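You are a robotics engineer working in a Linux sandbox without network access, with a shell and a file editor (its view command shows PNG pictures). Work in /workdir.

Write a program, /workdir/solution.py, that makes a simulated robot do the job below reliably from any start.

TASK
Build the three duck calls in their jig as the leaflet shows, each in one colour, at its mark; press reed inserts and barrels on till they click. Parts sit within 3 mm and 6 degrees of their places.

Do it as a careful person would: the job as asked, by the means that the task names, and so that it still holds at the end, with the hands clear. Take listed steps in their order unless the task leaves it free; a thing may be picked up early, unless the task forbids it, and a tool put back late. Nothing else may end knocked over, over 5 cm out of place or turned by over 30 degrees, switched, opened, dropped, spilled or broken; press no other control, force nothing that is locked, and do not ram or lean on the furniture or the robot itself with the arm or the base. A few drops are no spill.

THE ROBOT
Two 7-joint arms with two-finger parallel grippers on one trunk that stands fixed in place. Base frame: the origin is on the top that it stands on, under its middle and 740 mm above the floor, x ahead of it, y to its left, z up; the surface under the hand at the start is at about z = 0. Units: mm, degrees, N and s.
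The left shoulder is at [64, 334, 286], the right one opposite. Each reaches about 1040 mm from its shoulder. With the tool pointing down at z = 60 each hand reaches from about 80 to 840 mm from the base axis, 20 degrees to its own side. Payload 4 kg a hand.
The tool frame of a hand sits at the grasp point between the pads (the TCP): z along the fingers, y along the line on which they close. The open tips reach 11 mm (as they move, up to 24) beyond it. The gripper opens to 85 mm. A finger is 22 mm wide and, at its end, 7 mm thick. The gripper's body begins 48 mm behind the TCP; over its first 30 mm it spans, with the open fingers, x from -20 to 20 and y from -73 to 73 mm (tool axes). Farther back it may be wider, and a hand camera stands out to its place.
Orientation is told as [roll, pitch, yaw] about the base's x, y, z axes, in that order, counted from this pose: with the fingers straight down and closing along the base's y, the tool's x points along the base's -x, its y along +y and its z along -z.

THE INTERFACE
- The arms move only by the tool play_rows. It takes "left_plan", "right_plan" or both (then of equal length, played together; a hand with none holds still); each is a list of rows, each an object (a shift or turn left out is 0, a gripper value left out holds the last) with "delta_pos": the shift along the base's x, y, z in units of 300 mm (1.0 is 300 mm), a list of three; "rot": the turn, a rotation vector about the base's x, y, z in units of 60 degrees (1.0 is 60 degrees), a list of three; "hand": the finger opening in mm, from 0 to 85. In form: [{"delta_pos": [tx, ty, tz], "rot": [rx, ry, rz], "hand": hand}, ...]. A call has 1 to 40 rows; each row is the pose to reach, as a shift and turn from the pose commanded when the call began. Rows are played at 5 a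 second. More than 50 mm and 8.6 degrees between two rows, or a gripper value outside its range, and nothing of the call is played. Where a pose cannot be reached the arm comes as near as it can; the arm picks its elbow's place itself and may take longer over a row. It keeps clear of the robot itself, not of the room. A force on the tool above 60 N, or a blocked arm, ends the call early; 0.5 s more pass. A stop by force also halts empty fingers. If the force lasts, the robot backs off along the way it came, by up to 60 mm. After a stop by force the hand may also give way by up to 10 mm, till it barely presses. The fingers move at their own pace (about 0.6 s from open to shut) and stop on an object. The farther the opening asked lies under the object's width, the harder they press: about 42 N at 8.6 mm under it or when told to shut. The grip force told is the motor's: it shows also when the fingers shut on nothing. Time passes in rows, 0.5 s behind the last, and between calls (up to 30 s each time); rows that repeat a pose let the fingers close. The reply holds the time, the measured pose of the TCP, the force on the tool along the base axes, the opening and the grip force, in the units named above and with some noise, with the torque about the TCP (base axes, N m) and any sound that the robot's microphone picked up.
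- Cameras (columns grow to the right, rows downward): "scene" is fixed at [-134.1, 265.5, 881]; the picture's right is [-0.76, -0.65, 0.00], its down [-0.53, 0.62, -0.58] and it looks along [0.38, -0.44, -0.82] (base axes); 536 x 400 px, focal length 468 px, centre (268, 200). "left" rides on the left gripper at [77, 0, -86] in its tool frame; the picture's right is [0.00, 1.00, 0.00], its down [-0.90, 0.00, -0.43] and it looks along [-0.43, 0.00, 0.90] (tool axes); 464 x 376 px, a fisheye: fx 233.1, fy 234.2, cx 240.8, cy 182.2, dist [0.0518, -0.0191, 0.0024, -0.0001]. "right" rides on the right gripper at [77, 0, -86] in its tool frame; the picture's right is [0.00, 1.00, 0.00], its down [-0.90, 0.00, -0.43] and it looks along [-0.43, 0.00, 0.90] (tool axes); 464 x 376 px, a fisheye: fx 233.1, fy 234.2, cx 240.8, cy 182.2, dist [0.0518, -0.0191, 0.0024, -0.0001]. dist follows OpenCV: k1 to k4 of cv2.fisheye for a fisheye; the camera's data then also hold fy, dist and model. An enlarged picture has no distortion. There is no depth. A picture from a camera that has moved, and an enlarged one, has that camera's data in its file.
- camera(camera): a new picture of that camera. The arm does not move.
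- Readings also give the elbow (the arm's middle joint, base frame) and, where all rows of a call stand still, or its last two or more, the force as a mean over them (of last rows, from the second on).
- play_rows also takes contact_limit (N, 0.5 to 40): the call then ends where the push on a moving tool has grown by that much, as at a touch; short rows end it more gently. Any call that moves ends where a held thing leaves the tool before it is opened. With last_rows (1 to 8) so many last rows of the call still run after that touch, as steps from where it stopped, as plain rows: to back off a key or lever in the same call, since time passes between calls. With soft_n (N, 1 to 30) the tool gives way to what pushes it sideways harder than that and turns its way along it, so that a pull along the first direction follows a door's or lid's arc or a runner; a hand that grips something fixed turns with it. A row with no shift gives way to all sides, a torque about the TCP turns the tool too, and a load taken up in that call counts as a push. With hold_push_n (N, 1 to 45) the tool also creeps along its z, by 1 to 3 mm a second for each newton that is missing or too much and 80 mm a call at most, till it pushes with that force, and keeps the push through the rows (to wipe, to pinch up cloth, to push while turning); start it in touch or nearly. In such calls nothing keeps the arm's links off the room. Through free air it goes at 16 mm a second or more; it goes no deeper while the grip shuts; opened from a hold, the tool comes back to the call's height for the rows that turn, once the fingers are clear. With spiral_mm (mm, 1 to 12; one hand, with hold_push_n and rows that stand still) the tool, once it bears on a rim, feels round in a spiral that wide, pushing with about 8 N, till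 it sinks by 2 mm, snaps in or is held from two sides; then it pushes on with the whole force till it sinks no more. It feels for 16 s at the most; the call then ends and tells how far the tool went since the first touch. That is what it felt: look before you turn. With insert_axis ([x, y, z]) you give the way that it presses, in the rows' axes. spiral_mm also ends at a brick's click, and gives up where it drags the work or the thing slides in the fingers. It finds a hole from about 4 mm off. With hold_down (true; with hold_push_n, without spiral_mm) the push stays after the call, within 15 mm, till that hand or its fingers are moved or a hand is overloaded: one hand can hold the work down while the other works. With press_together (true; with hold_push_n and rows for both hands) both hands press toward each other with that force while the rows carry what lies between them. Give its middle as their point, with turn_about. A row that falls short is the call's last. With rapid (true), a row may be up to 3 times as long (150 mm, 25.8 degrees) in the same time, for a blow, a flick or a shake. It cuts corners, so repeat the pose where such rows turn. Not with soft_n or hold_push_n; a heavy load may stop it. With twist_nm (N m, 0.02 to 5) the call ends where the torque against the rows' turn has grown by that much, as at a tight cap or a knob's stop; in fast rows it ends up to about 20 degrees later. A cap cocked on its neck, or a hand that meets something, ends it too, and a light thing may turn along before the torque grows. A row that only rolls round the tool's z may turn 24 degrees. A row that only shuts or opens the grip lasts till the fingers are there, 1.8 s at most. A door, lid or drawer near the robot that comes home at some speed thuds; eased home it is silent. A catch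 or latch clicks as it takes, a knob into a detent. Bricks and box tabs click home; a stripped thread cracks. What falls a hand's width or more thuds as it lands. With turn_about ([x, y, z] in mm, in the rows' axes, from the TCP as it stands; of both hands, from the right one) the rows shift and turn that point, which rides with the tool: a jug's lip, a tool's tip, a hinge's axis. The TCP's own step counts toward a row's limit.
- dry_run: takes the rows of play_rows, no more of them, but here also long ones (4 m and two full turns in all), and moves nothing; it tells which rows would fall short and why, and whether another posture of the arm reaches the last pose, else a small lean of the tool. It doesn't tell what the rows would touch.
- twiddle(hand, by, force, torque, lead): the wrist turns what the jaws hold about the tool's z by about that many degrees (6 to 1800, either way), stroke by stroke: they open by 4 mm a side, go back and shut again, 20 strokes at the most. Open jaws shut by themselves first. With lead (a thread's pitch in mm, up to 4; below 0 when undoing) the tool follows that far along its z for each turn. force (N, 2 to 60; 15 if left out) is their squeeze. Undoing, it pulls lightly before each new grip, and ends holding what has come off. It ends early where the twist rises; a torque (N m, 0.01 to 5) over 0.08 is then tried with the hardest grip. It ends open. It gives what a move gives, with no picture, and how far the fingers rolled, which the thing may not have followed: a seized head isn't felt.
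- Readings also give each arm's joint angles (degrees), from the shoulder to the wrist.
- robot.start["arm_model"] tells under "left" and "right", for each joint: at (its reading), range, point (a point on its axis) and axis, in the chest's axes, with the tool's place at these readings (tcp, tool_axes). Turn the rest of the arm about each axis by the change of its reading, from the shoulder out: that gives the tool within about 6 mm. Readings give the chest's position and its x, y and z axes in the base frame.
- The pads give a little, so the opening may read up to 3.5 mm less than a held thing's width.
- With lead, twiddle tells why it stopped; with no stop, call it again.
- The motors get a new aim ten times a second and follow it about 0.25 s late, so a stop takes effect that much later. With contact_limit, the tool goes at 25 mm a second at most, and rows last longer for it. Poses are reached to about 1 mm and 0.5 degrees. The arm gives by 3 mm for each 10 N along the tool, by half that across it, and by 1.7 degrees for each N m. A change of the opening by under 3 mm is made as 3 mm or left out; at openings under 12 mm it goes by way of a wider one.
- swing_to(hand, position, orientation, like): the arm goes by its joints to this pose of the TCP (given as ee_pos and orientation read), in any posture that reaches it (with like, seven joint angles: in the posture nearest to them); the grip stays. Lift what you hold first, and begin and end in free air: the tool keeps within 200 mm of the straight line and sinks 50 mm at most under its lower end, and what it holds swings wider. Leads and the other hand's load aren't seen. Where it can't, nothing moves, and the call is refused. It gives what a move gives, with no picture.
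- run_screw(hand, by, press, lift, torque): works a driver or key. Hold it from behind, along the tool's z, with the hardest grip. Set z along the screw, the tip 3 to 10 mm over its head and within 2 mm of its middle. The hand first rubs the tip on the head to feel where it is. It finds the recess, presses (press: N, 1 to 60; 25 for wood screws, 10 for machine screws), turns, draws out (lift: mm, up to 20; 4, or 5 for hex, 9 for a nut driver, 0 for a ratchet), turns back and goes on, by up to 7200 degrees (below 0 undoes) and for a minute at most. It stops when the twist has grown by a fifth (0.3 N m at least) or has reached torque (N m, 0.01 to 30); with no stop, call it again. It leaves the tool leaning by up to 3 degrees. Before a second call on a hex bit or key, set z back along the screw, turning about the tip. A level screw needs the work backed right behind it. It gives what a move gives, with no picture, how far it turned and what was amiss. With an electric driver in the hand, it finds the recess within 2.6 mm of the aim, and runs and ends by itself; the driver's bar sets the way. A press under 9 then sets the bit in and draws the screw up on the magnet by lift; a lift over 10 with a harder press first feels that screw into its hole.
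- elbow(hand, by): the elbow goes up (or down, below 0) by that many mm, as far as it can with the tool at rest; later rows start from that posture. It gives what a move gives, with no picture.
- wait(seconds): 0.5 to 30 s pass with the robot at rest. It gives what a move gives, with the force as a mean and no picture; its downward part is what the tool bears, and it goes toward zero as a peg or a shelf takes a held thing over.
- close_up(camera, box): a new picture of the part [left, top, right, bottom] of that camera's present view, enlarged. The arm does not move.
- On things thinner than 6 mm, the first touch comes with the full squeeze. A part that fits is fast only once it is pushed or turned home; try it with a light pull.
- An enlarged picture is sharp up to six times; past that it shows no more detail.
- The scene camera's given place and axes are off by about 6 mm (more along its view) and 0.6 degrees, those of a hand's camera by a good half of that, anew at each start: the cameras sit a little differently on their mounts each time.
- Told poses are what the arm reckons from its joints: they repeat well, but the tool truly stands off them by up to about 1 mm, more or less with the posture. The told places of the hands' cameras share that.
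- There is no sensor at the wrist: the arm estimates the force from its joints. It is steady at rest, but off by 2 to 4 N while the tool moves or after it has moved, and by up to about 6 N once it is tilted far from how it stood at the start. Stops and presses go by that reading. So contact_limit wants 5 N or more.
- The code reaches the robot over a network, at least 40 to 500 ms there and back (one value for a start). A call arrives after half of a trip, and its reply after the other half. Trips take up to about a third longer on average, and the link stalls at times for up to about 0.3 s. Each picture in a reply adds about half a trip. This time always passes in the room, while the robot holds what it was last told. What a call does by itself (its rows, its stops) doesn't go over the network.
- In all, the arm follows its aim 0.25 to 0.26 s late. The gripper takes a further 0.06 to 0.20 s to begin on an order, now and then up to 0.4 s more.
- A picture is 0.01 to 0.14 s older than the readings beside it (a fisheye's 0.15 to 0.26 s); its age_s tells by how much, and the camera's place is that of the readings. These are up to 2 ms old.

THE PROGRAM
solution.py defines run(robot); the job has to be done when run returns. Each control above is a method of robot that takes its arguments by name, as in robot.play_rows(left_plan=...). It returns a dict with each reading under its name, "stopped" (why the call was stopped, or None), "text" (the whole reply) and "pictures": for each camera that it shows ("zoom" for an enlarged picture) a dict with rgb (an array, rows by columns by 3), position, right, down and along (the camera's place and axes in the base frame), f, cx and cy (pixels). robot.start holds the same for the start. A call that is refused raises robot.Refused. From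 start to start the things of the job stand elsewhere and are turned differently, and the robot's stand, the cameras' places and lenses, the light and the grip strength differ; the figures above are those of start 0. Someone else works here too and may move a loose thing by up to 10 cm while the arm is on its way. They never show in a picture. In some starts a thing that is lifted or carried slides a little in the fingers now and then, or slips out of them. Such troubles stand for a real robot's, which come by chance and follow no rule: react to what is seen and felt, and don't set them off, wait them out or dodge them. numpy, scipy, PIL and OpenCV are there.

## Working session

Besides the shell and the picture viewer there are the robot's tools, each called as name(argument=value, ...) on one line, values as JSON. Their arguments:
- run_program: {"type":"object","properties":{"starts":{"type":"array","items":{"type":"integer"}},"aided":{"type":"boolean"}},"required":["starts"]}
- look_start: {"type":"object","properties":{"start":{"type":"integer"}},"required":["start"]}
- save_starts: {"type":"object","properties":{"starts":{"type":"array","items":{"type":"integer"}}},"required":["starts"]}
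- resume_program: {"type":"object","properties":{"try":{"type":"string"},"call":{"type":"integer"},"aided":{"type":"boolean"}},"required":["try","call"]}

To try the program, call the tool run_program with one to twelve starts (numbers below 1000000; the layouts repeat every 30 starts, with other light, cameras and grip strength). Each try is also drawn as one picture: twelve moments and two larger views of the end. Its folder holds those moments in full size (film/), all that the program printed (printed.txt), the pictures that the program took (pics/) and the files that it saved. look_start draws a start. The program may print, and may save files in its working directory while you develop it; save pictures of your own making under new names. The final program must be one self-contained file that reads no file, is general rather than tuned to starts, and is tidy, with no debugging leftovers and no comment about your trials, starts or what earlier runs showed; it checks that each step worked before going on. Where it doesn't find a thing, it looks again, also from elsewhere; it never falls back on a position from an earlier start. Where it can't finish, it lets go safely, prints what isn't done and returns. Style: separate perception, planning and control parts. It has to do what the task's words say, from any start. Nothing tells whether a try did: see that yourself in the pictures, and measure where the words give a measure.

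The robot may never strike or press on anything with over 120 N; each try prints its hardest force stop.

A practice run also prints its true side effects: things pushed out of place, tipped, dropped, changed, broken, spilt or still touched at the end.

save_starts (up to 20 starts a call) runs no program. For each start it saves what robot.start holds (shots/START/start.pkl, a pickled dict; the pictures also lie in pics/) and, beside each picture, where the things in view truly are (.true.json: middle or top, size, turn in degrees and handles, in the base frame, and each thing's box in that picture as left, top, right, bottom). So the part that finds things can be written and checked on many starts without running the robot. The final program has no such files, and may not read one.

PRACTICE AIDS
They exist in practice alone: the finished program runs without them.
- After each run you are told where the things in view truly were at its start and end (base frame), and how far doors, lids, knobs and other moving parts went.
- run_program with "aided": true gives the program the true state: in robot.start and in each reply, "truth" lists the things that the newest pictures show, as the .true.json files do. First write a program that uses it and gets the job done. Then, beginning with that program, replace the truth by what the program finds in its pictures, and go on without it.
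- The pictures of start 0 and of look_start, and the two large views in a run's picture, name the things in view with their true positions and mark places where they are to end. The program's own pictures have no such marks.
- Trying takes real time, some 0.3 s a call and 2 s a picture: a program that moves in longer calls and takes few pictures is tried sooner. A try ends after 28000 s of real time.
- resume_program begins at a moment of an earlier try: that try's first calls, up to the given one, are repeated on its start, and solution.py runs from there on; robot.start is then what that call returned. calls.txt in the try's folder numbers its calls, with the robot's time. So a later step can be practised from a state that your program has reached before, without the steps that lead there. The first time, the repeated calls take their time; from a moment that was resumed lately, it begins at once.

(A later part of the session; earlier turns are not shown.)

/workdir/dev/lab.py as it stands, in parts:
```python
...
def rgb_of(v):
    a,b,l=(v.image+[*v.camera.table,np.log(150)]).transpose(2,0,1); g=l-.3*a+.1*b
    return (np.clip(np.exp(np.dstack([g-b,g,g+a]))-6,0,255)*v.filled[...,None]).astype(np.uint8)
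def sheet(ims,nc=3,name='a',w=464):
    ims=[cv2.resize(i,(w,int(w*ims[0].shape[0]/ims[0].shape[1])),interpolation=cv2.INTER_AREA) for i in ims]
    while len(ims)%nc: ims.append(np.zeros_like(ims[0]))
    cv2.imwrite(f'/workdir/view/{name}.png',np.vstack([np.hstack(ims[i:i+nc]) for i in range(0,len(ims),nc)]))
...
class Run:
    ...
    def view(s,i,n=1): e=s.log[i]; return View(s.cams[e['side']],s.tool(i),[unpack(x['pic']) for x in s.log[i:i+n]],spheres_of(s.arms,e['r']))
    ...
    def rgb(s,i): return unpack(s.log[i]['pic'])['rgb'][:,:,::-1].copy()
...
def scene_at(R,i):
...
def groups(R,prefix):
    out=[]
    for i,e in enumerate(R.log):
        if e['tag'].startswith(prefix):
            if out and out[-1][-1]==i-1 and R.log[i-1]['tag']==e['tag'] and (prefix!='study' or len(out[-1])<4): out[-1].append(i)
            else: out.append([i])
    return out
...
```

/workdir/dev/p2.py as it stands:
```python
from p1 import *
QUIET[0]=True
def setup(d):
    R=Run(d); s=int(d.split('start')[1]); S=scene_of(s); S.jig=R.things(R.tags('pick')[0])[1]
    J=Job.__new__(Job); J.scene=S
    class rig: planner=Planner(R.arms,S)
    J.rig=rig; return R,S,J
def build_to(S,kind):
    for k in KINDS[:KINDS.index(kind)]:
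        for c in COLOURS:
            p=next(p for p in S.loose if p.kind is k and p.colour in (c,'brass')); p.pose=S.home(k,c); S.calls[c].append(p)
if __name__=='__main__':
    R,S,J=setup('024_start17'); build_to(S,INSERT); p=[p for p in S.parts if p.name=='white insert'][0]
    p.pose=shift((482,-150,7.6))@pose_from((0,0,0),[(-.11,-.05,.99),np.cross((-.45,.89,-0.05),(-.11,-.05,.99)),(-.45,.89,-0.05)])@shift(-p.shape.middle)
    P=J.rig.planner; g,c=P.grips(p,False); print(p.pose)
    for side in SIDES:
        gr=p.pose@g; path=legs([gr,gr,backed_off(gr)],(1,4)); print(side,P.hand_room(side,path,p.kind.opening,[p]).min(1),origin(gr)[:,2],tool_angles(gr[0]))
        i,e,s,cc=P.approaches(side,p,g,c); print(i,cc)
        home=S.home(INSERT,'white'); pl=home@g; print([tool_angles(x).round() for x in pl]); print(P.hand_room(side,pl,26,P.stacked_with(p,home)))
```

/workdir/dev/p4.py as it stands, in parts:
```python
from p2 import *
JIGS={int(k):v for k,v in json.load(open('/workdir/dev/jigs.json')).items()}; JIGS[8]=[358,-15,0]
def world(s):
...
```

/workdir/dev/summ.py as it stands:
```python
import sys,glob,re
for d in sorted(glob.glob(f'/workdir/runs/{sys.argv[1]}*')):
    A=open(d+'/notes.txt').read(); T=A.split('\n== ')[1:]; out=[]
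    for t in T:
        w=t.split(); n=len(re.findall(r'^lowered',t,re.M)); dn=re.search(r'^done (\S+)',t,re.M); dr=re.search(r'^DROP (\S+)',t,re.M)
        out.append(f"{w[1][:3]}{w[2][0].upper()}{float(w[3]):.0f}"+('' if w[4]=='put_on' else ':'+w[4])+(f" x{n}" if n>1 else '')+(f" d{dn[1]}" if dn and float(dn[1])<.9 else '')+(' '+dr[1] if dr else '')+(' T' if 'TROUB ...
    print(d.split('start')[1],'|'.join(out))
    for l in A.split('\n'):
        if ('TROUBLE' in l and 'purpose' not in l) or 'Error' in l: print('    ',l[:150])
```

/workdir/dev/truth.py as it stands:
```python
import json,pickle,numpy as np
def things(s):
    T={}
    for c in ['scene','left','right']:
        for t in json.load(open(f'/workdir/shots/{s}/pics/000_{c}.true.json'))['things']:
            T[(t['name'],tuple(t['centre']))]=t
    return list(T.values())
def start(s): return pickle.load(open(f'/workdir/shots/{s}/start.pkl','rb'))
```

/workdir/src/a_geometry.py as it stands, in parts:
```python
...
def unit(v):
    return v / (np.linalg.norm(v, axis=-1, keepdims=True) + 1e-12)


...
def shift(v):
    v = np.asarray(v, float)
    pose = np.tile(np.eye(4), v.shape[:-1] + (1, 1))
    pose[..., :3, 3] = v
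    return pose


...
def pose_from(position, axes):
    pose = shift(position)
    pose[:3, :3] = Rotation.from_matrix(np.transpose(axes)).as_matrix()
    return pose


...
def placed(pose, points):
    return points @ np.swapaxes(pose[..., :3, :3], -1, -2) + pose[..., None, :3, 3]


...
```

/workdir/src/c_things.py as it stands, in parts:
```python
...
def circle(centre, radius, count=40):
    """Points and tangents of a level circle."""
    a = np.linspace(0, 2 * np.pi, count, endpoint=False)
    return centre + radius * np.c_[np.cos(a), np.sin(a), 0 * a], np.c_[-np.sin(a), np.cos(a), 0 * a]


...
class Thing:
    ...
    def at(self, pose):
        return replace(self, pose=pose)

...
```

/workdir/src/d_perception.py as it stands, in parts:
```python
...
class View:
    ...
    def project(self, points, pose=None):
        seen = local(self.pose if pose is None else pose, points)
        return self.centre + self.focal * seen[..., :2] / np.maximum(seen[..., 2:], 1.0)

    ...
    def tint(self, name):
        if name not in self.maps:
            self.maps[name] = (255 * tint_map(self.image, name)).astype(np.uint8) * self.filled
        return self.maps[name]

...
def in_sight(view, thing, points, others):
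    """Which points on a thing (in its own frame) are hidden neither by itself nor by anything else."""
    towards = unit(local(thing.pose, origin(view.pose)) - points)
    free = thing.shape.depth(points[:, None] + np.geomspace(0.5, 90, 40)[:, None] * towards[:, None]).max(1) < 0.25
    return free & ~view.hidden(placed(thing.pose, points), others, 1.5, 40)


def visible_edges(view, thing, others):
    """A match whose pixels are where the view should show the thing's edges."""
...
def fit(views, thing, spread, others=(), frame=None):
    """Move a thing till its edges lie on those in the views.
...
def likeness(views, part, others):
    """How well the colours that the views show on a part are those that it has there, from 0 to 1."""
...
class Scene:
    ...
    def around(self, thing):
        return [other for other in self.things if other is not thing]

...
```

run_program(starts=[24,29,8,0,1,12], aided=true)

```text
start 24: the program ran to its end; ended at 4667 s after 2157 calls; force stops 0; side effects: none; picture: runs/029_start24/film.png
truly, at the start (base frame, mm): orange call bell middle [282.0, 1.0, 37.0], turned 149.0 degrees; brass band middle [-7.0, -254.0, 7.0], turned 131.0 degrees; green call bell middle [9.0, -104.0, 37.0], turned 175.0 degrees; brass band middle [284.0, -79.0, 7.0], turned -158.0 degrees; white call bell middle [99.0, 214.0, 37.0], turned 26.0 degrees; brass band middle [276.0, -169.0, 7.0], turned 73.0 degrees; orange reed insert middle [233.0, 137.0, 39.0], turned -64.0 degrees; orange call barrel middle [247.0, -381.0, 16.0], turned 54.0 degrees; green reed insert middle [211.0, 180.0, 39.0], turned -64.0 degrees; green call barrel middle [181.0, -253.0, 16.0], turned 52.0 degrees; white reed insert middle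 [190.0, 223.0, 39.0], turned -64.0 degrees; white call barrel middle [-69.0, -409.0, 16.0], turned 177.0 degrees; duck call set leaflet middle [452.0, -111.0, 133.0], turned -86.0 degrees; reed block middle [211.0, 180.0, 10.0], turned -64.0 degrees
truly, at the end (base frame, mm): orange call bell middle [158.0, 70.0, 45.0], turned 148.0 degrees; brass band middle [-7.0, -254.0, 7.0], turned 131.0 degrees; green call bell middle [158.0, -16.0, 45.0], turned 157.0 degrees; brass band middle [158.0, 70.0, 63.0], turned -128.0 degrees; white call bell middle [111.0, 196.0, 16.0], turned 2.0 degrees; brass band middle [159.0, -15.0, 63.0], turned 75.0 degrees; orange reed insert middle [158.0, 70.0, 95.0], turned -90.0 degrees; orange call barrel middle [158.0, 70.0, 105.0], turned 8.0 degrees; green reed insert middle [164.0, 20.0, 57.0], turned -97.0 degrees; green call barrel middle [181.0, -253.0, 16.0], turned 52.0 degrees; white reed insert middle [190.0, 223.0, 39.0], turned -64.0 degrees; white call barrel middle [-69.0, -409.0, 16.0], turned 177.0 degrees
green call: dropped on purpose
white call: dropped on purpose
green call: dropped on purpose
orange call: dropped on purpose
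Not done: the green call lacks its insert, barrel.
Not done: the white call lacks its bell, band, insert, barrel.

start 29: the program ran to its end; ended at 4224 s after 2252 calls; force stops 0; side effects: none; picture: runs/029_start29/film.png
truly, at the start (base frame, mm): orange call bell middle [475.0, -89.0, 37.0], turned 143.0 degrees; brass band middle [485.0, -185.0, 7.0], turned 110.0 degrees; green call bell middle [236.0, 355.0, 37.0], turned 10.0 degrees; brass band middle [215.0, 2.0, 7.0], turned 2.0 degrees; white call bell middle [248.0, 198.0, 37.0], turned -91.0 degrees; brass band middle [366.0, -385.0, 7.0], turned 41.0 degrees; orange reed insert middle [438.0, 26.0, 39.0], turned -88.0 degrees; orange call barrel middle [84.0, -475.0, 16.0], turned 118.0 degrees; green reed insert middle [437.0, 74.0, 39.0], turned -88.0 degrees; green call barrel middle [185.0, -147.0, 16.0], turned 159.0 degrees; white reed insert middle [435.0, 122.0, 39.0], turned -88.0 degrees; white call barrel middle [451.0, -295.0, 16.0], turned -88.0 degrees; reed block middle [437.0, 74.0, 10.0], turned -88.0 degrees; duck call set leaflet middle [637.0, -163.0, 133.0], turned -87.0 degrees
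truly, at the end (base frame, mm): orange call bell middle [359.0, -30.0, 45.0], turned 143.0 degrees; brass band middle [358.0, -115.0, 63.0], turned 105.0 degrees; green call bell middle [358.0, -114.0, 45.0], turned -138.0 degrees; brass band middle [359.0, -30.0, 63.0], turned 2.0 degrees; white call bell middle [359.0, -201.0, 45.0], turned -92.0 degrees; brass band middle [359.0, -201.0, 63.0], turned 54.0 degrees; orange reed insert middle [359.0, -30.0, 95.0], turned -90.0 degrees; orange call barrel middle [359.0, -30.0, 105.0], turned -49.0 degrees; green reed insert middle [432.0, -32.0, 8.0], turned -105.0 degrees; green call barrel middle [185.0, -147.0, 16.0], turned 159.0 degrees; white reed insert middle [359.0, -201.0, 95.0], turned -91.0 degrees; white call barrel middle [358.0, -201.0, 105.0], turned 120.0 degrees
green call: dropped on purpose
white call: the white bell isn't where it was
green call: the brass band isn't between the fingers
orange call: dropped on purpose
green call: dropped on purpose
white call: dropped on purpose
Not done: the green call lacks its insert, barrel.

start 8: the program ran to its end; ended at 2378 s after 1092 calls; force stops 0; side effects: none; picture: runs/029_start8/film.png
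truly, at the start (base frame, mm): orange call bell middle [148.0, 285.0, 37.0], turned -43.0 degrees; brass band middle [451.0, -55.0, 7.0], turned 61.0 degrees; green call bell middle [522.0, -19.0, 37.0], turned 101.0 degrees; brass band middle [270.0, -143.0, 7.0], turned 162.0 degrees; white call bell middle [269.0, 79.0, 37.0], turned -66.0 degrees; brass band middle [155.0, -173.0, 7.0], turned 108.0 degrees; orange reed insert middle [332.0, 183.0, 39.0], turned -116.0 degrees; orange call barrel middle [319.0, -248.0, 16.0], turned -64.0 degrees; green reed insert middle [353.0, 226.0, 39.0], turned -116.0 degrees; green call barrel middle [224.0, -57.0, 16.0], turned -178.0 degrees; white reed insert middle [374.0, 270.0, 39.0], turned -116.0 degrees; white call barrel middle [492.0, -261.0, 16.0], turned 72.0 degrees; duck call set leaflet middle [659.0, -88.0, 133.0], turned -90.0 degrees; reed block middle [353.0, 226.0, 10.0], turned -116.0 degrees
truly, at the end (base frame, mm): orange call bell middle [358.0, 20.0, 45.0], turned -43.0 degrees; brass band middle [358.0, 20.0, 63.0], turned 61.0 degrees; green call bell middle [357.0, -66.0, 45.0], turned -132.0 degrees; brass band middle [357.0, -66.0, 63.0], turned 167.0 degrees; white call bell middle [359.0, -151.0, 45.0], turned 79.0 degrees; brass band middle [359.0, -151.0, 63.0], turned 93.0 degrees; orange reed insert middle [358.0, 20.0, 95.0], turned -90.0 degrees; orange call barrel middle [358.0, 20.0, 105.0], turned -179.0 degrees; green reed insert middle [357.0, -66.0, 95.0], turned -90.0 degrees; green call barrel middle [357.0, -66.0, 105.0], turned 169.0 degrees; white reed insert middle [359.0, -151.0, 95.0], turned -90.0 degrees; white call barrel middle [359.0, -151.0, 105.0], turned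 -179.0 degrees
green call: dropped on purpose
white call: dropped on purpose
white call: dropped on purpose

start 0: the program ran to its end; ended at 1951 s after 1006 calls; force stops 0; side effects: none; picture: runs/029_start0/film.png
truly, at the start (base frame, mm): orange call bell middle [394.0, 133.0, 37.0], turned -175.0 degrees; brass band middle [351.0, -440.0, 7.0], turned 71.0 degrees; green call bell middle [289.0, -55.0, 37.0], turned -111.0 degrees; brass band middle [407.0, -283.0, 7.0], turned 12.0 degrees; white call bell middle [252.0, 248.0, 37.0], turned 63.0 degrees; brass band middle [174.0, -183.0, 7.0], turned -117.0 degrees; orange reed insert middle [462.0, 67.0, 39.0], turned -95.0 degrees; orange call barrel middle [182.0, -281.0, 16.0], turned -69.0 degrees; green reed insert middle [466.0, 115.0, 39.0], turned -95.0 degrees; green call barrel middle [216.0, -407.0, 16.0], turned -87.0 degrees; white reed insert middle [470.0, 163.0, 39.0], turned -95.0 degrees; white call barrel middle [158.0, -46.0, 16.0], turned 30.0 degrees; reed block middle [466.0, 115.0, 10.0], turned -95.0 degrees; duck call set leaflet middle [617.0, -88.0, 133.0], turned -88.0 degrees
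truly, at the end (base frame, mm): orange call bell middle [358.0, -30.0, 45.0], turned 131.0 degrees; brass band middle [357.0, -200.0, 63.0], turned 95.0 degrees; green call bell middle [358.0, -114.0, 45.0], turned -99.0 degrees; brass band middle [357.0, -114.0, 63.0], turned 12.0 degrees; white call bell middle [357.0, -200.0, 45.0], turned 64.0 degrees; brass band middle [358.0, -29.0, 63.0], turned -116.0 degrees; orange reed insert middle [358.0, -30.0, 95.0], turned -90.0 degrees; orange call barrel middle [358.0, -30.0, 105.0], turned 138.0 degrees; green reed insert middle [358.0, -114.0, 95.0], turned -90.0 degrees; green call barrel middle [358.0, -115.0, 105.0], turned -165.0 degrees; white reed insert middle [357.0, -200.0, 95.0], turned -90.0 degrees; white call barrel middle [357.0, -200.0, 105.0], turned -179.0 degrees
orange call: dropped on purpose
green call: dropped on purpose
green call: dropped on purpose

start 1: the program ran to its end; ended at 2710 s after 1493 calls; force stops 0; side effects: none; picture: runs/029_start1/film.png
truly, at the start (base frame, mm): orange call bell middle [346.0, 249.0, 37.0], turned -67.0 degrees; brass band middle [369.0, -484.0, 7.0], turned 30.0 degrees; green call bell middle [93.0, 166.0, 37.0], turned 180.0 degrees; brass band middle [512.0, -337.0, 7.0], turned 89.0 degrees; white call bell middle [177.0, -120.0, 37.0], turned -1.0 degrees; brass band middle [285.0, -433.0, 7.0], turned 63.0 degrees; orange reed insert middle [312.0, 65.0, 39.0], turned -61.0 degrees; orange call barrel middle [61.0, -477.0, 16.0], turned 85.0 degrees; green reed insert middle [289.0, 108.0, 39.0], turned -61.0 degrees; green call barrel middle [415.0, -204.0, 16.0], turned 70.0 degrees; white reed insert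 middle [266.0, 150.0, 39.0], turned -61.0 degrees; white call barrel middle [367.0, -145.0, 16.0], turned -103.0 degrees; duck call set leaflet middle [577.0, -61.0, 133.0], turned -93.0 degrees; reed block middle [289.0, 108.0, 10.0], turned -61.0 degrees
truly, at the end (base frame, mm): orange call bell middle [309.0, -79.0, 45.0], turned -83.0 degrees; brass band middle [309.0, -250.0, 63.0], turned 33.0 degrees; green call bell middle [309.0, -166.0, 45.0], turned 178.0 degrees; brass band middle [309.0, -79.0, 63.0], turned 90.0 degrees; white call bell middle [309.0, -250.0, 45.0], turned 41.0 degrees; brass band middle [309.0, -166.0, 63.0], turned 62.0 degrees; orange reed insert middle [309.0, -79.0, 95.0], turned -89.0 degrees; green reed insert middle [309.0, -166.0, 95.0], turned -89.0 degrees; green call barrel middle [308.0, -165.0, 105.0], turned 75.0 degrees; white reed insert middle [309.0, -250.0, 95.0], turned -90.0 degrees; white call barrel middle [309.0, -250.0, 105.0], turned -135.0 degrees
orange call: dropped on purpose
white call: dropped on purpose
green call: dropped on purpose
white call: dropped on purpose
green call: the left hand ended 139 mm short: stopped in row 4 (left hand): the held thing left the tool; the commanded pose is now the measured one
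white call: dropped on purpose

start 12: the program ran to its end; ended at 1663 s after 914 calls; force stops 0; side effects: none; picture: runs/029_start12/film.png
truly, at the start (base frame, mm): orange call bell middle [343.0, 185.0, 37.0], turned -23.0 degrees; brass band middle [263.0, -298.0, 7.0], turned -159.0 degrees; green call bell middle [217.0, 179.0, 37.0], turned 26.0 degrees; brass band middle [183.0, -204.0, 7.0], turned 52.0 degrees; white call bell middle [293.0, 63.0, 37.0], turned -48.0 degrees; brass band middle [346.0, -443.0, 7.0], turned -52.0 degrees; orange reed insert middle [484.0, 15.0, 39.0], turned -85.0 degrees; orange call barrel middle [435.0, -151.0, 16.0], turned 109.0 degrees; green reed insert middle [480.0, 63.0, 39.0], turned -85.0 degrees; green call barrel middle [230.0, -440.0, 16.0], turned -62.0 degrees; white reed insert middle [476.0, 111.0, 39.0], turned -85.0 degrees; white call barrel middle [243.0, -95.0, 16.0], turned -118.0 degrees; reed block middle [480.0, 63.0, 10.0], turned -85.0 degrees; duck call set leaflet middle [603.0, -249.0, 133.0], turned -87.0 degrees
truly, at the end (base frame, mm): orange call bell middle [358.0, -30.0, 45.0], turned -22.0 degrees; brass band middle [358.0, -116.0, 63.0], turned -159.0 degrees; green call bell middle [358.0, -116.0, 45.0], turned 26.0 degrees; brass band middle [358.0, -29.0, 63.0], turned 52.0 degrees; white call bell middle [358.0, -200.0, 45.0], turned -48.0 degrees; brass band middle [358.0, -201.0, 63.0], turned -18.0 degrees; orange reed insert middle [358.0, -30.0, 95.0], turned -90.0 degrees; orange call barrel middle [358.0, -29.0, 105.0], turned -169.0 degrees; green reed insert middle [358.0, -116.0, 95.0], turned -90.0 degrees; green call barrel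 middle [358.0, -115.0, 105.0], turned 149.0 degrees; white reed insert middle [358.0, -200.0, 95.0], turned -90.0 degrees; white call barrel middle [358.0, -201.0, 105.0], turned -48.0 degrees
white call: dropped on purpose
```

```bash
cd /workdir; sed -i 's/JIGS\[8\]=\[358,-15,0\]/JIGS[8]=[358,-65,0]; JIGS[0]=[358,-115,0]; JIGS[1]=[309,-165,0]; JIGS[12]=[358,-115,0]/' dev/p4.py; python3 dev/summ.py 029 | uniq | cut -c1-330; grep -E "likely|examine|DROP" runs/029_start24/notes.txt | cut -c1-250 | head -14
```

```text
0 belL0 lift T|belR2|belR0 hover T|belR3|belR2|banL1|banL3|banR3|insL4|insL4|insL2|barL6:lay_down|barR4|barR11 lift T|barR13 d0.8|barL2
1 belR1 lift T|belR1|belR2|belL0 lift T|belR10|banR2|banL5|banR4|insR4|insR6 hover T|insL1:press_home|insR5 lift T|insR6|barR11:lay_down|barL2|barL3 T|barR-6:roll_aside|barR12|barR5:roll_aside|barR2:roll_aside|barR4:lay_down|barR3 route3 T|barR13:lay_down|barR2
     TROUBLE 1912.5 the left hand ended 139 mm short: stopped in row 4 (left hand): the held thing left the tool; the commanded pose is now the measured on
12 belR0|belR0|belL1|banL2|banL2|banR3 hover T|insL4|insL4|insL2|barL2:lay_down|barL1|barR12|barL3:lay_down|barR2
24 belR0|belL0 route0 T|belL1|belR3 route3 T|banR3|banL2|insR4|insR5 route9 T|barL5 lift T|barL7
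     TROUBLE no way bell white 1
     TROUBLE check []
     TROUBLE no way bell white 1
     TROUBLE check []
     TROUBLE no way bell white 1
     TROUBLE check []
     TROUBLE no way bell white 1
     TROUBLE check []
     TROUBLE no way insert green 1
     TROUBLE check []
     TROUBLE no way insert green 1
     TROUBLE check []
     TROUBLE no way insert green 1
     TROUBLE check []
     TROUBLE no way insert green 1
     TROUBLE check []
29 belR0|belR2 route9 T|belL-6:roll_aside|belL4:lay_down|belR2|belR2 T|belR2|banR2|banR1 T|banR1|banR3|insL4 route3 T|insL1|insL4 route6 T|insL2 T|barR11:lay_down|barR2|barR3 hover T|barL1:press_home
     TROUBLE 686.2 the white bell isn't where it was
     TROUBLE 1016.6 the brass band isn't between the fingers
     TROUBLE no way insert green 0
     TROUBLE check []
     TROUBLE no way insert green 1
     TROUBLE check []
     TROUBLE no way insert green 0
     TROUBLE check []
     TROUBLE no way insert green 1
     TROUBLE check []
8 belR4|belL0 lift T|belR-6:roll_aside|belL4:lay_down|belL2|belR0 route0 T|belR4:lay_down|belR1|banR1|banL1|banL2 lift T|banL2|insR4|insR4|insL5|barR2|barL3:lay_down|barL2|barL2
likely white barrel [(0.67, array([ -67., -410.,   16.])), (0.31, array([ 649., -273.,   16.])), (0.3, array([ 625., -307.,   16.])), (0.29, array([614., 172.,  16.]))]
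examine white barrel [0.68 0.45 0.44 0.32] [1.25 0.67 0.6  1.27 0.73 0.57] 1.26 (array([ -68.25, -409.01,   16.96]), array([-1.  ,  0.04, -0.03]), array([ 0.03, -0.  , -1.  ]))
DROP route0 [ 38.34 -92.78 111.8 ]
examine green bell [0.87 0.56 0.48 0.35] [1.14 0.46 0.43 1.12 0.44 0.44] 1.14 (array([   9.25, -103.35,   36.81]), array([-0.,  0.,  1.]), array([ 0.95, -0.33,  0.  ]))
likely white barrel [(0.67, array([ -69., -409.,   16.])), (0.35, array([ -40., -421.,   42.])), (0.33, array([ 655., -271.,   16.])), (0.3, array([ -9., 615.,  16.]))]
examine white barrel [0.68 0.44 0.43 0.32] [1.22 0.69 0.62 1.24 0.72 1.21] 1.24 (array([ -68.06, -408.98,   16.48]), array([-1.  ,  0.04, -0.03]), array([ 0.03, -0.  , -1.  ]))
DROP route3 [123.69  83.6  111.08]
likely white bell [(0.89, array([109., 195.,  16.])), (0.66, array([ -70., -409.,   16.])), (0.41, array([ -33., -418.,   37.])), (0.27, array([ 17., 613.,  37.]))]
examine white bell [0.83 0.44 0.44 0.4 ] [1.14 0.6  0.52 1.12 0.58 1.14] 1.14 (array([112.14, 196.06,  16.31]), array([-0.03,  1.  , -0.  ]), array([ 0., -0., -1.]))
likely white barrel [(0.67, array([ -72., -409.,   16.])), (0.36, array([ -39., -420.,   42.])), (0.31, array([ 655., -273.,   16.])), (0.3, array([-14., 618.,  16.]))]
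examine white barrel [0.68 0.43 0.32 0.29] [1.12 0.65 0.55 1.14 0.71 0.78] 1.11 (array([ -68.02, -409.34,   15.83]), array([-1.  ,  0.04, -0.04]), array([ 0.04, -0.  , -1.  ]))
likely white bell [(0.89, array([109., 195.,  16.])), (0.66, array([ -69., -411.,   16.])), (0.41, array([ -33., -418.,   37.])), (0.35, array([ 643., -285.,   16.]))]
examine white bell [0.89 0.51 0.46 0.44] [1.12 1.11 0.6  1.07 1.11 0.63] 1.12 (array([112.34, 196.54,  16.15]), array([-0.03,  1.  , -0.01]), array([ 0.  , -0.01, -1.  ]))
likely white barrel [(0.67, array([ -69., -409.,   16.])), (0.36, array([ -40., -419.,   42.])), (0.32, array([ 654., -270.,   16.])), (0.3, array([ -9., 614.,  16.]))]
```

View /workdir/runs/029_start1/film.png

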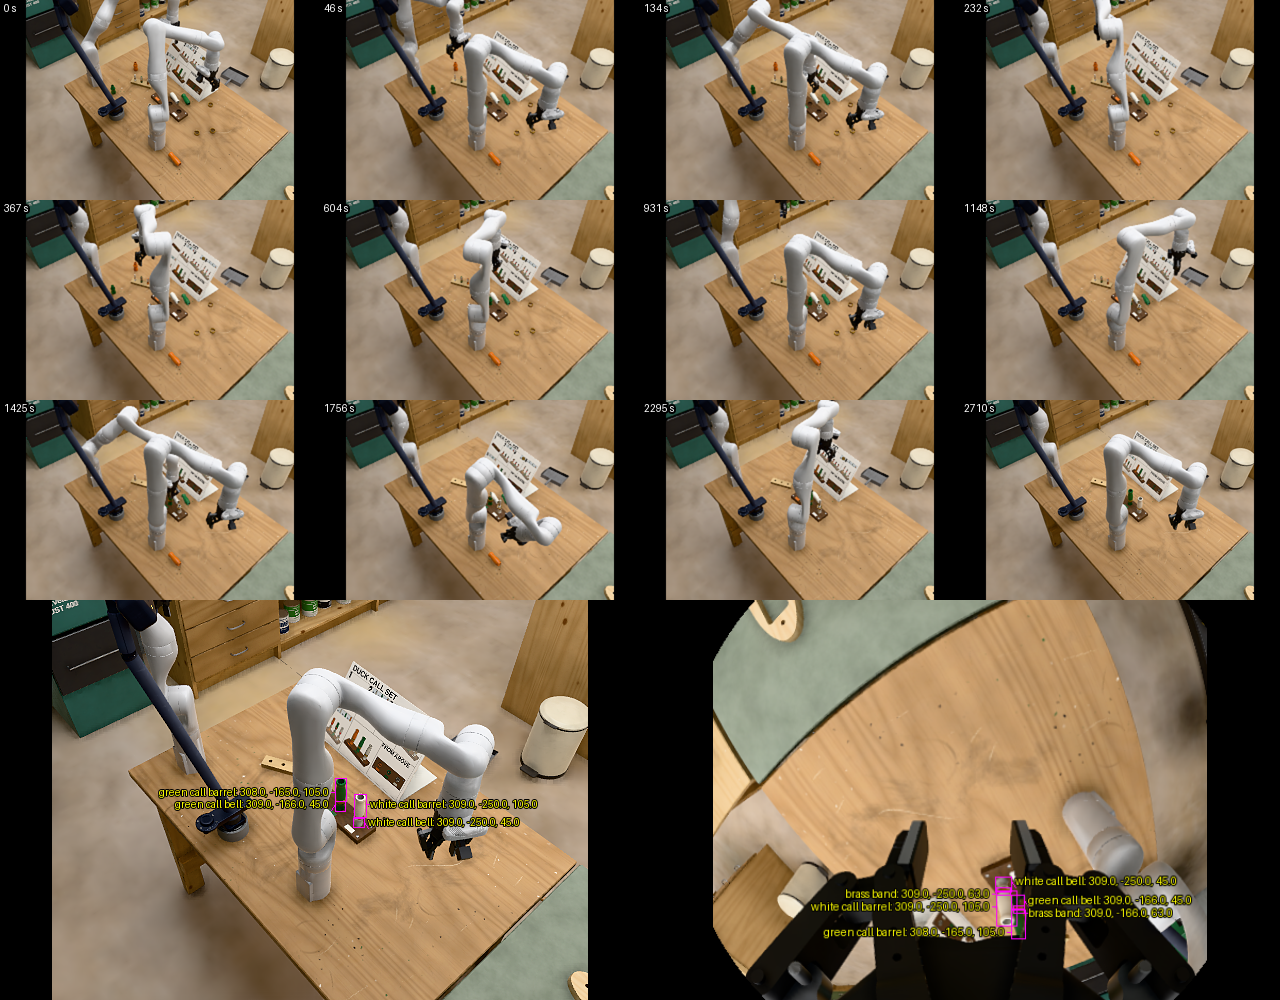

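```bash
cd /workdir; tail -6 runs/029_start1/notes.txt; grep -E "examine green insert" runs/029_start24/notes.txt runs/029_start29/notes.txt | cut -c12-250 | sed 's/array//g' | head -14; cat > dev/t24.py <<'E'
from lab import *
ims=[]
for d in ('029_start24','029_start29'):
    R=Run(d); G=groups(R,'study green insert'); g=G[0] if '24' in d else G[1]; print(d,[x[0] for x in G])
    ims+=[R.rgb(i) for i in g[:4]]
sheet(ims,4,w=330)
E
python3 dev/t24.py
```

```text
verify orange barrel 1.28
home? [ 0.94  0.32 -1.3 ] 0.61 0.0
verify green barrel 1.3
home? [ 0.91 -1.01 -1.1 ] 1.19 0.0
verify white barrel 1.25
home? [ 0.13 -0.71 -1.03] 0.22 0.0
art24/notes.txt:examine green insert [0.59 0.54 0.38 0.32] [1.3  1.15 1.12 1.25 1.27 1.24] 1.26 (([164.45,  19.1 ,  57.06]), ([0.03, 0.  , 1.  ]), ([ 0.99, -0.12, -0.03]))
art24/notes.txt:examine green insert [0.59 0.53 0.37 0.33] [1.17 1.08 1.05 1.17 1.18 1.16] 1.19 (([164.29,  19.1 ,  57.28]), ([0.03, 0.  , 1.  ]), ([ 0.99, -0.12, -0.03]))
art24/notes.txt:examine green insert [0.59 0.53 0.38 0.35] [1.15 1.13 1.12 1.15 1.14 1.18] 1.15 (([164.41,  19.03,  57.13]), ([0.03, 0.  , 1.  ]), ([ 0.99, -0.12, -0.03]))
art24/notes.txt:examine green insert [0.59 0.54 0.37 0.34] [1.12 1.11 0.99 1.1  1.1  1.11] 1.15 (([164.18,  19.23,  57.09]), ([0.03, 0.  , 1.  ]), ([ 0.99, -0.11, -0.03]))
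art24/notes.txt:examine green insert [0.6  0.53 0.38 0.33] [1.12 1.09 1.04 1.14 1.1  1.18] 1.15 (([164.37,  19.14,  57.43]), ([0.03, 0.  , 1.  ]), ([ 0.99, -0.11, -0.03]))
art24/notes.txt:examine green insert [0.59 0.53 0.37 0.33] [1.23 1.17 1.06 1.21 1.24 1.26] 1.23 (([164.48,  19.24,  57.2 ]), ([0.03, 0.  , 1.  ]), ([ 0.99, -0.13, -0.03]))
art29/notes.txt:examine green insert [0.7  0.7  0.58 0.53] [0.85 0.74 0.73 0.86 0.75 0.75] 0.82 (([390.94, -24.39,   7.2 ]), ([ 0.97, -0.22,  0.11]), ([0.14, 0.86, 0.49]))
art29/notes.txt:examine green insert [0.7  0.67 0.54 0.47] [0.83 0.83 0.79 0.78 0.8  0.81] 0.9 (([389.02, -21.13,   9.74]), ([ 0.95, -0.18, -0.24]), ([-0.03, -0.85,  0.53]))
art29/notes.txt:examine green insert [] [0.57 0.55 0.54 0.53 0.51 0.6 ] 0.6 (([ 355.8 , -115.16,   72.74]), ([ 0., -0.,  1.]), ([ 1.  ,  0.01, -0.  ]))
art29/notes.txt:examine green insert [0.7  0.68 0.58 0.53] [0.79 0.76 0.69 0.81 0.73 0.73] 0.82 (([432.29, -32.59,   7.14]), ([ 0.97, -0.24, -0.03]), ([ 0.09,  0.47, -0.88]))
art29/notes.txt:examine green insert [0.69 0.67 0.54 0.52] [0.76 0.74 0.7  0.77 0.72 0.72] 0.8 (([432.32, -32.41,   6.85]), ([ 0.97, -0.24, -0.03]), ([ 0.09,  0.45, -0.89]))
art29/notes.txt:examine green insert [] [0.6  0.59 0.58 0.58 0.59 0.53] 0.59 (([ 359.7 , -114.52,   96.48]), ([ 0.17, -0.04,  0.99]), ([ 0.99, -0.02, -0.17]))
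art29/notes.txt:examine green insert [0.7  0.68 0.59 0.56] [0.78 0.74 0.65 0.81 0.72 0.79] 0.82 (([432.03, -32.41,   6.76]), ([ 0.97, -0.24, -0.04]), ([ 0.08,  0.46, -0.88]))
art29/notes.txt:examine green insert [0.67 0.53 0.53 0.53] [0.98 0.89 0.89 0.97 0.85 0.86] 1.03 (([390.08, -20.76,   7.14]), ([ 0.96, -0.22, -0.17]), ([-0.09, -0.82,  0.57]))
029_start24 [525, 591, 657, 723, 789, 852]
029_start29 [402, 466, 541, 609, 677, 753, 821, 885, 954]
```

View /workdir/view/a.png

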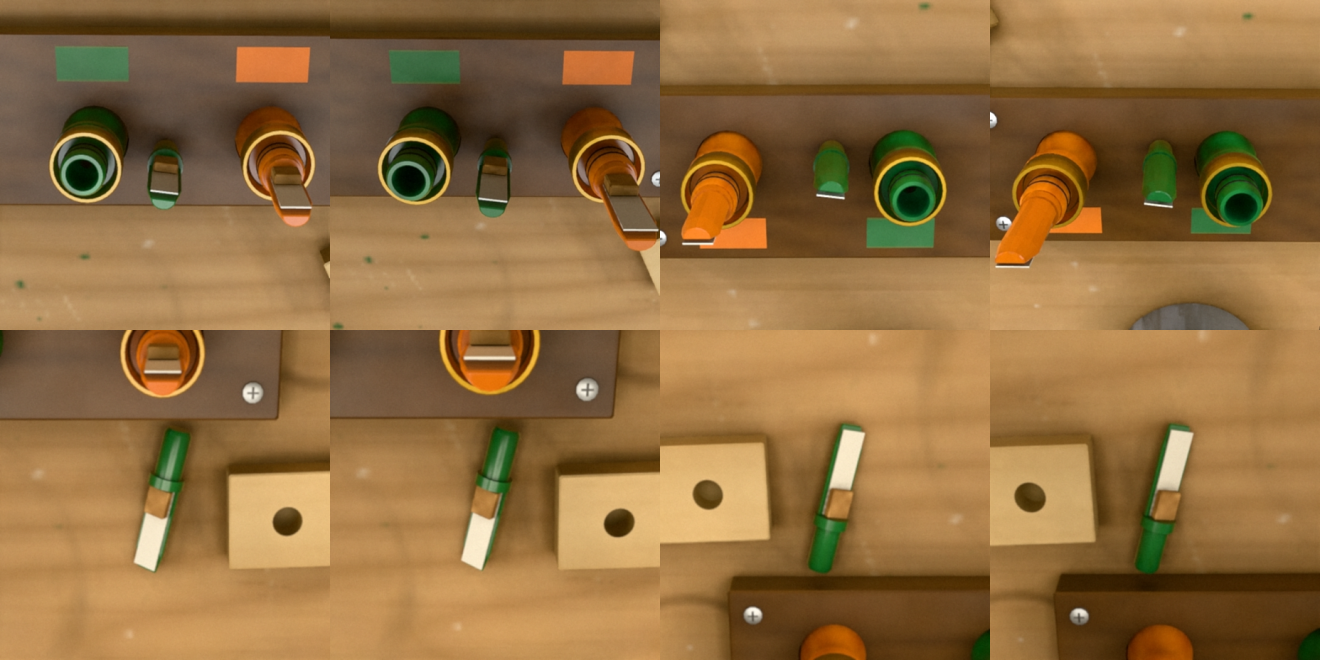

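```bash
cd /workdir; cat > dev/t25.py <<'E'
from lab import *
R=Run('029_start29'); G=groups(R,'study green insert'); g=G[3]; S=scene_at(R,g[0]); V=[R.view(i) for i in g]
p=[p for p in S.parts if p.name=='green insert'][0]; p.pose=None
a=unit(np.array([0.97,-0.24,-0.04])); x=np.array([0.09,0.46,-0.88]); x=unit(x-a*(a@x))
q=p.at(shift((432.2,-32.4,7))@pose_from((0,0,0),[x,np.cross(a,x),a])@shift(-p.shape.middle))
pose,share,M=fit(V,q,(1,1,1,2,2,2),S.around(p)); q=q.at(pose); print(share,likeness(V,q,S.around(p)),[len(m.points) for m in M],[len(visible_edges(v,q,S.around(p)).points) for v in V])
for patch,pts in q.shape.patches.items():
    for v in V:
        px=v.project(placed(q.pose,pts[in_sight(v,q,pts,S.around(p))])); px=np.rint(px).astype(int)
        if len(px): print(patch,len(px),np.median(v.image[px[:,1],px[:,0]],0),v.tint('green' if patch=='own' else patch)[px[:,1],px[:,0]].mean().round())
ims=[]
for v in V[1::2]:
    im=cv2.resize(rgb_of(v),None,fx=4,fy=4,interpolation=cv2.INTER_CUBIC); m=visible_edges(v,q,S.around(p))
    for u in m.pixels: cv2.circle(im,((u+.5)*4*16).astype(int),20,(255,0,255),-1,cv2.LINE_AA,4)
    c=((v.project(q.middle)+.5)*4).astype(int); ims.append(im[c[1]-480:c[1]+480,c[0]-280:c[0]+280])
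sheet(ims,2,w=560)
E
python3 dev/t25.py
```

```text
0.3325970337645945 0.4200623295675886 [122, 129, 134, 149, 115, 53, 44, 124, 91, 113, 9, 59] [319, 316, 337, 334, 0, 0, 0, 0, 316, 272, 285, 317, 266, 256, 32, 122]
own 5 [-0.31  0.41 -0.66] 255.0
own 5 [-0.24  0.52 -0.67] 230.0
own 5 [-0.11  0.77 -0.9 ] 65.0
own 5 [-0.07  0.94 -0.97] 14.0Traceback (most recent call last):
  File "/workdir/dev/t25.py", line 10, in <module>
    if len(px): print(patch,len(px),np.median(v.image[px[:,1],px[:,0]],0),v.tint('green' if patch=='own' else patch)[px[:,1],px[:,0]].mean().round())
                                              ~~~~~~~^^^^^^^^^^^^^^^^^
IndexError: index 469 is out of bounds for axis 0 with size 464
```

View /workdir/view/a.png

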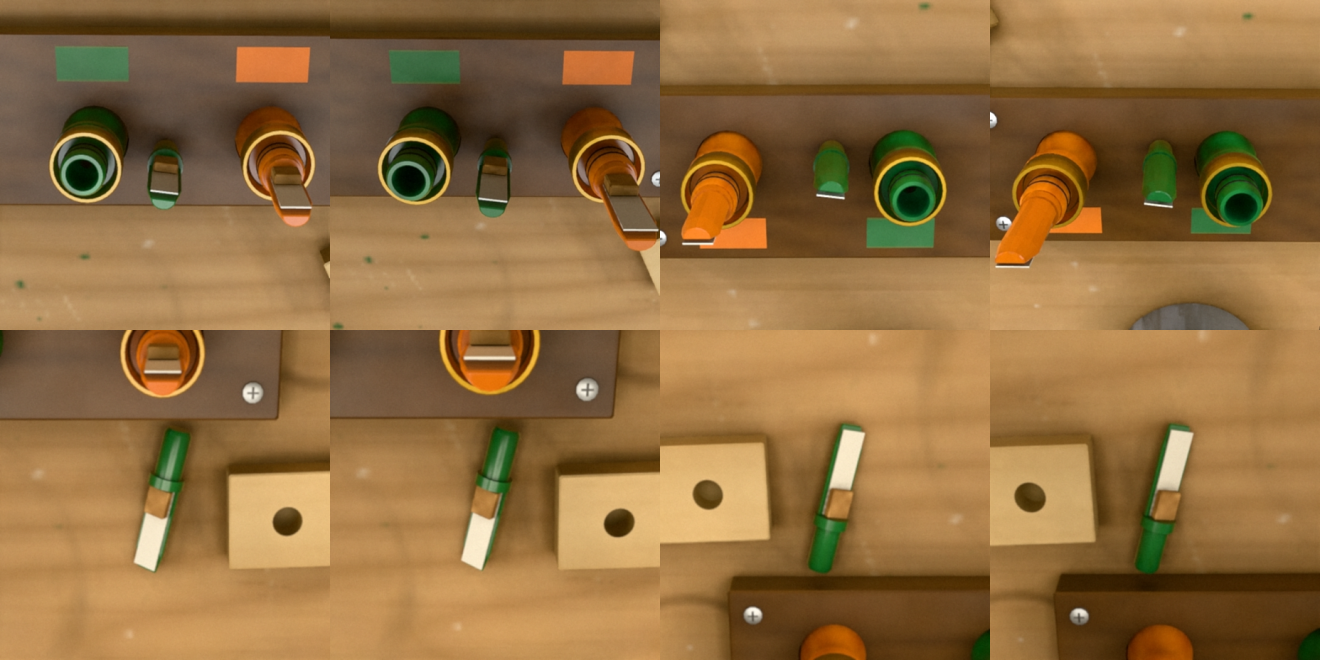

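```bash
cd /workdir; sed -i 's/g=G\[3\]/g=G[2][:4]/' dev/t25.py; sed -i "s/(prefix!='study' or/(not prefix.startswith('study') or/" dev/lab.py;  sed -i 's/g=G\[2\]\[:4\]/g=G[3]/' dev/t25.py; python3 dev/t25.py
```

```text
0.3724137931034483 0.5155597722960151 [138, 121, 144, 132] [318, 315, 338, 334]
own 5 [-0.22  0.48 -0.67] 213.0
own 5 [-0.2   0.46 -0.67] 174.0
own 5 [-0.07  0.66 -0.83] 9.0
own 5 [-0.31  0.93 -0.94] 220.0
reed 12 [-0.23 -0.36  0.45] 114.0
reed 12 [-0.22 -0.35  0.46] 122.0
reed 12 [-0.22 -0.34  0.44] 128.0
reed 12 [-0.22 -0.34  0.46] 138.0
cork 12 [ 0.05  0.14 -0.09] 102.0
cork 12 [ 0.06  0.16 -0.13] 121.0
cork 15 [ 0.06  0.17 -0.1 ] 141.0
cork 15 [ 0.07  0.21 -0.11] 160.0
```

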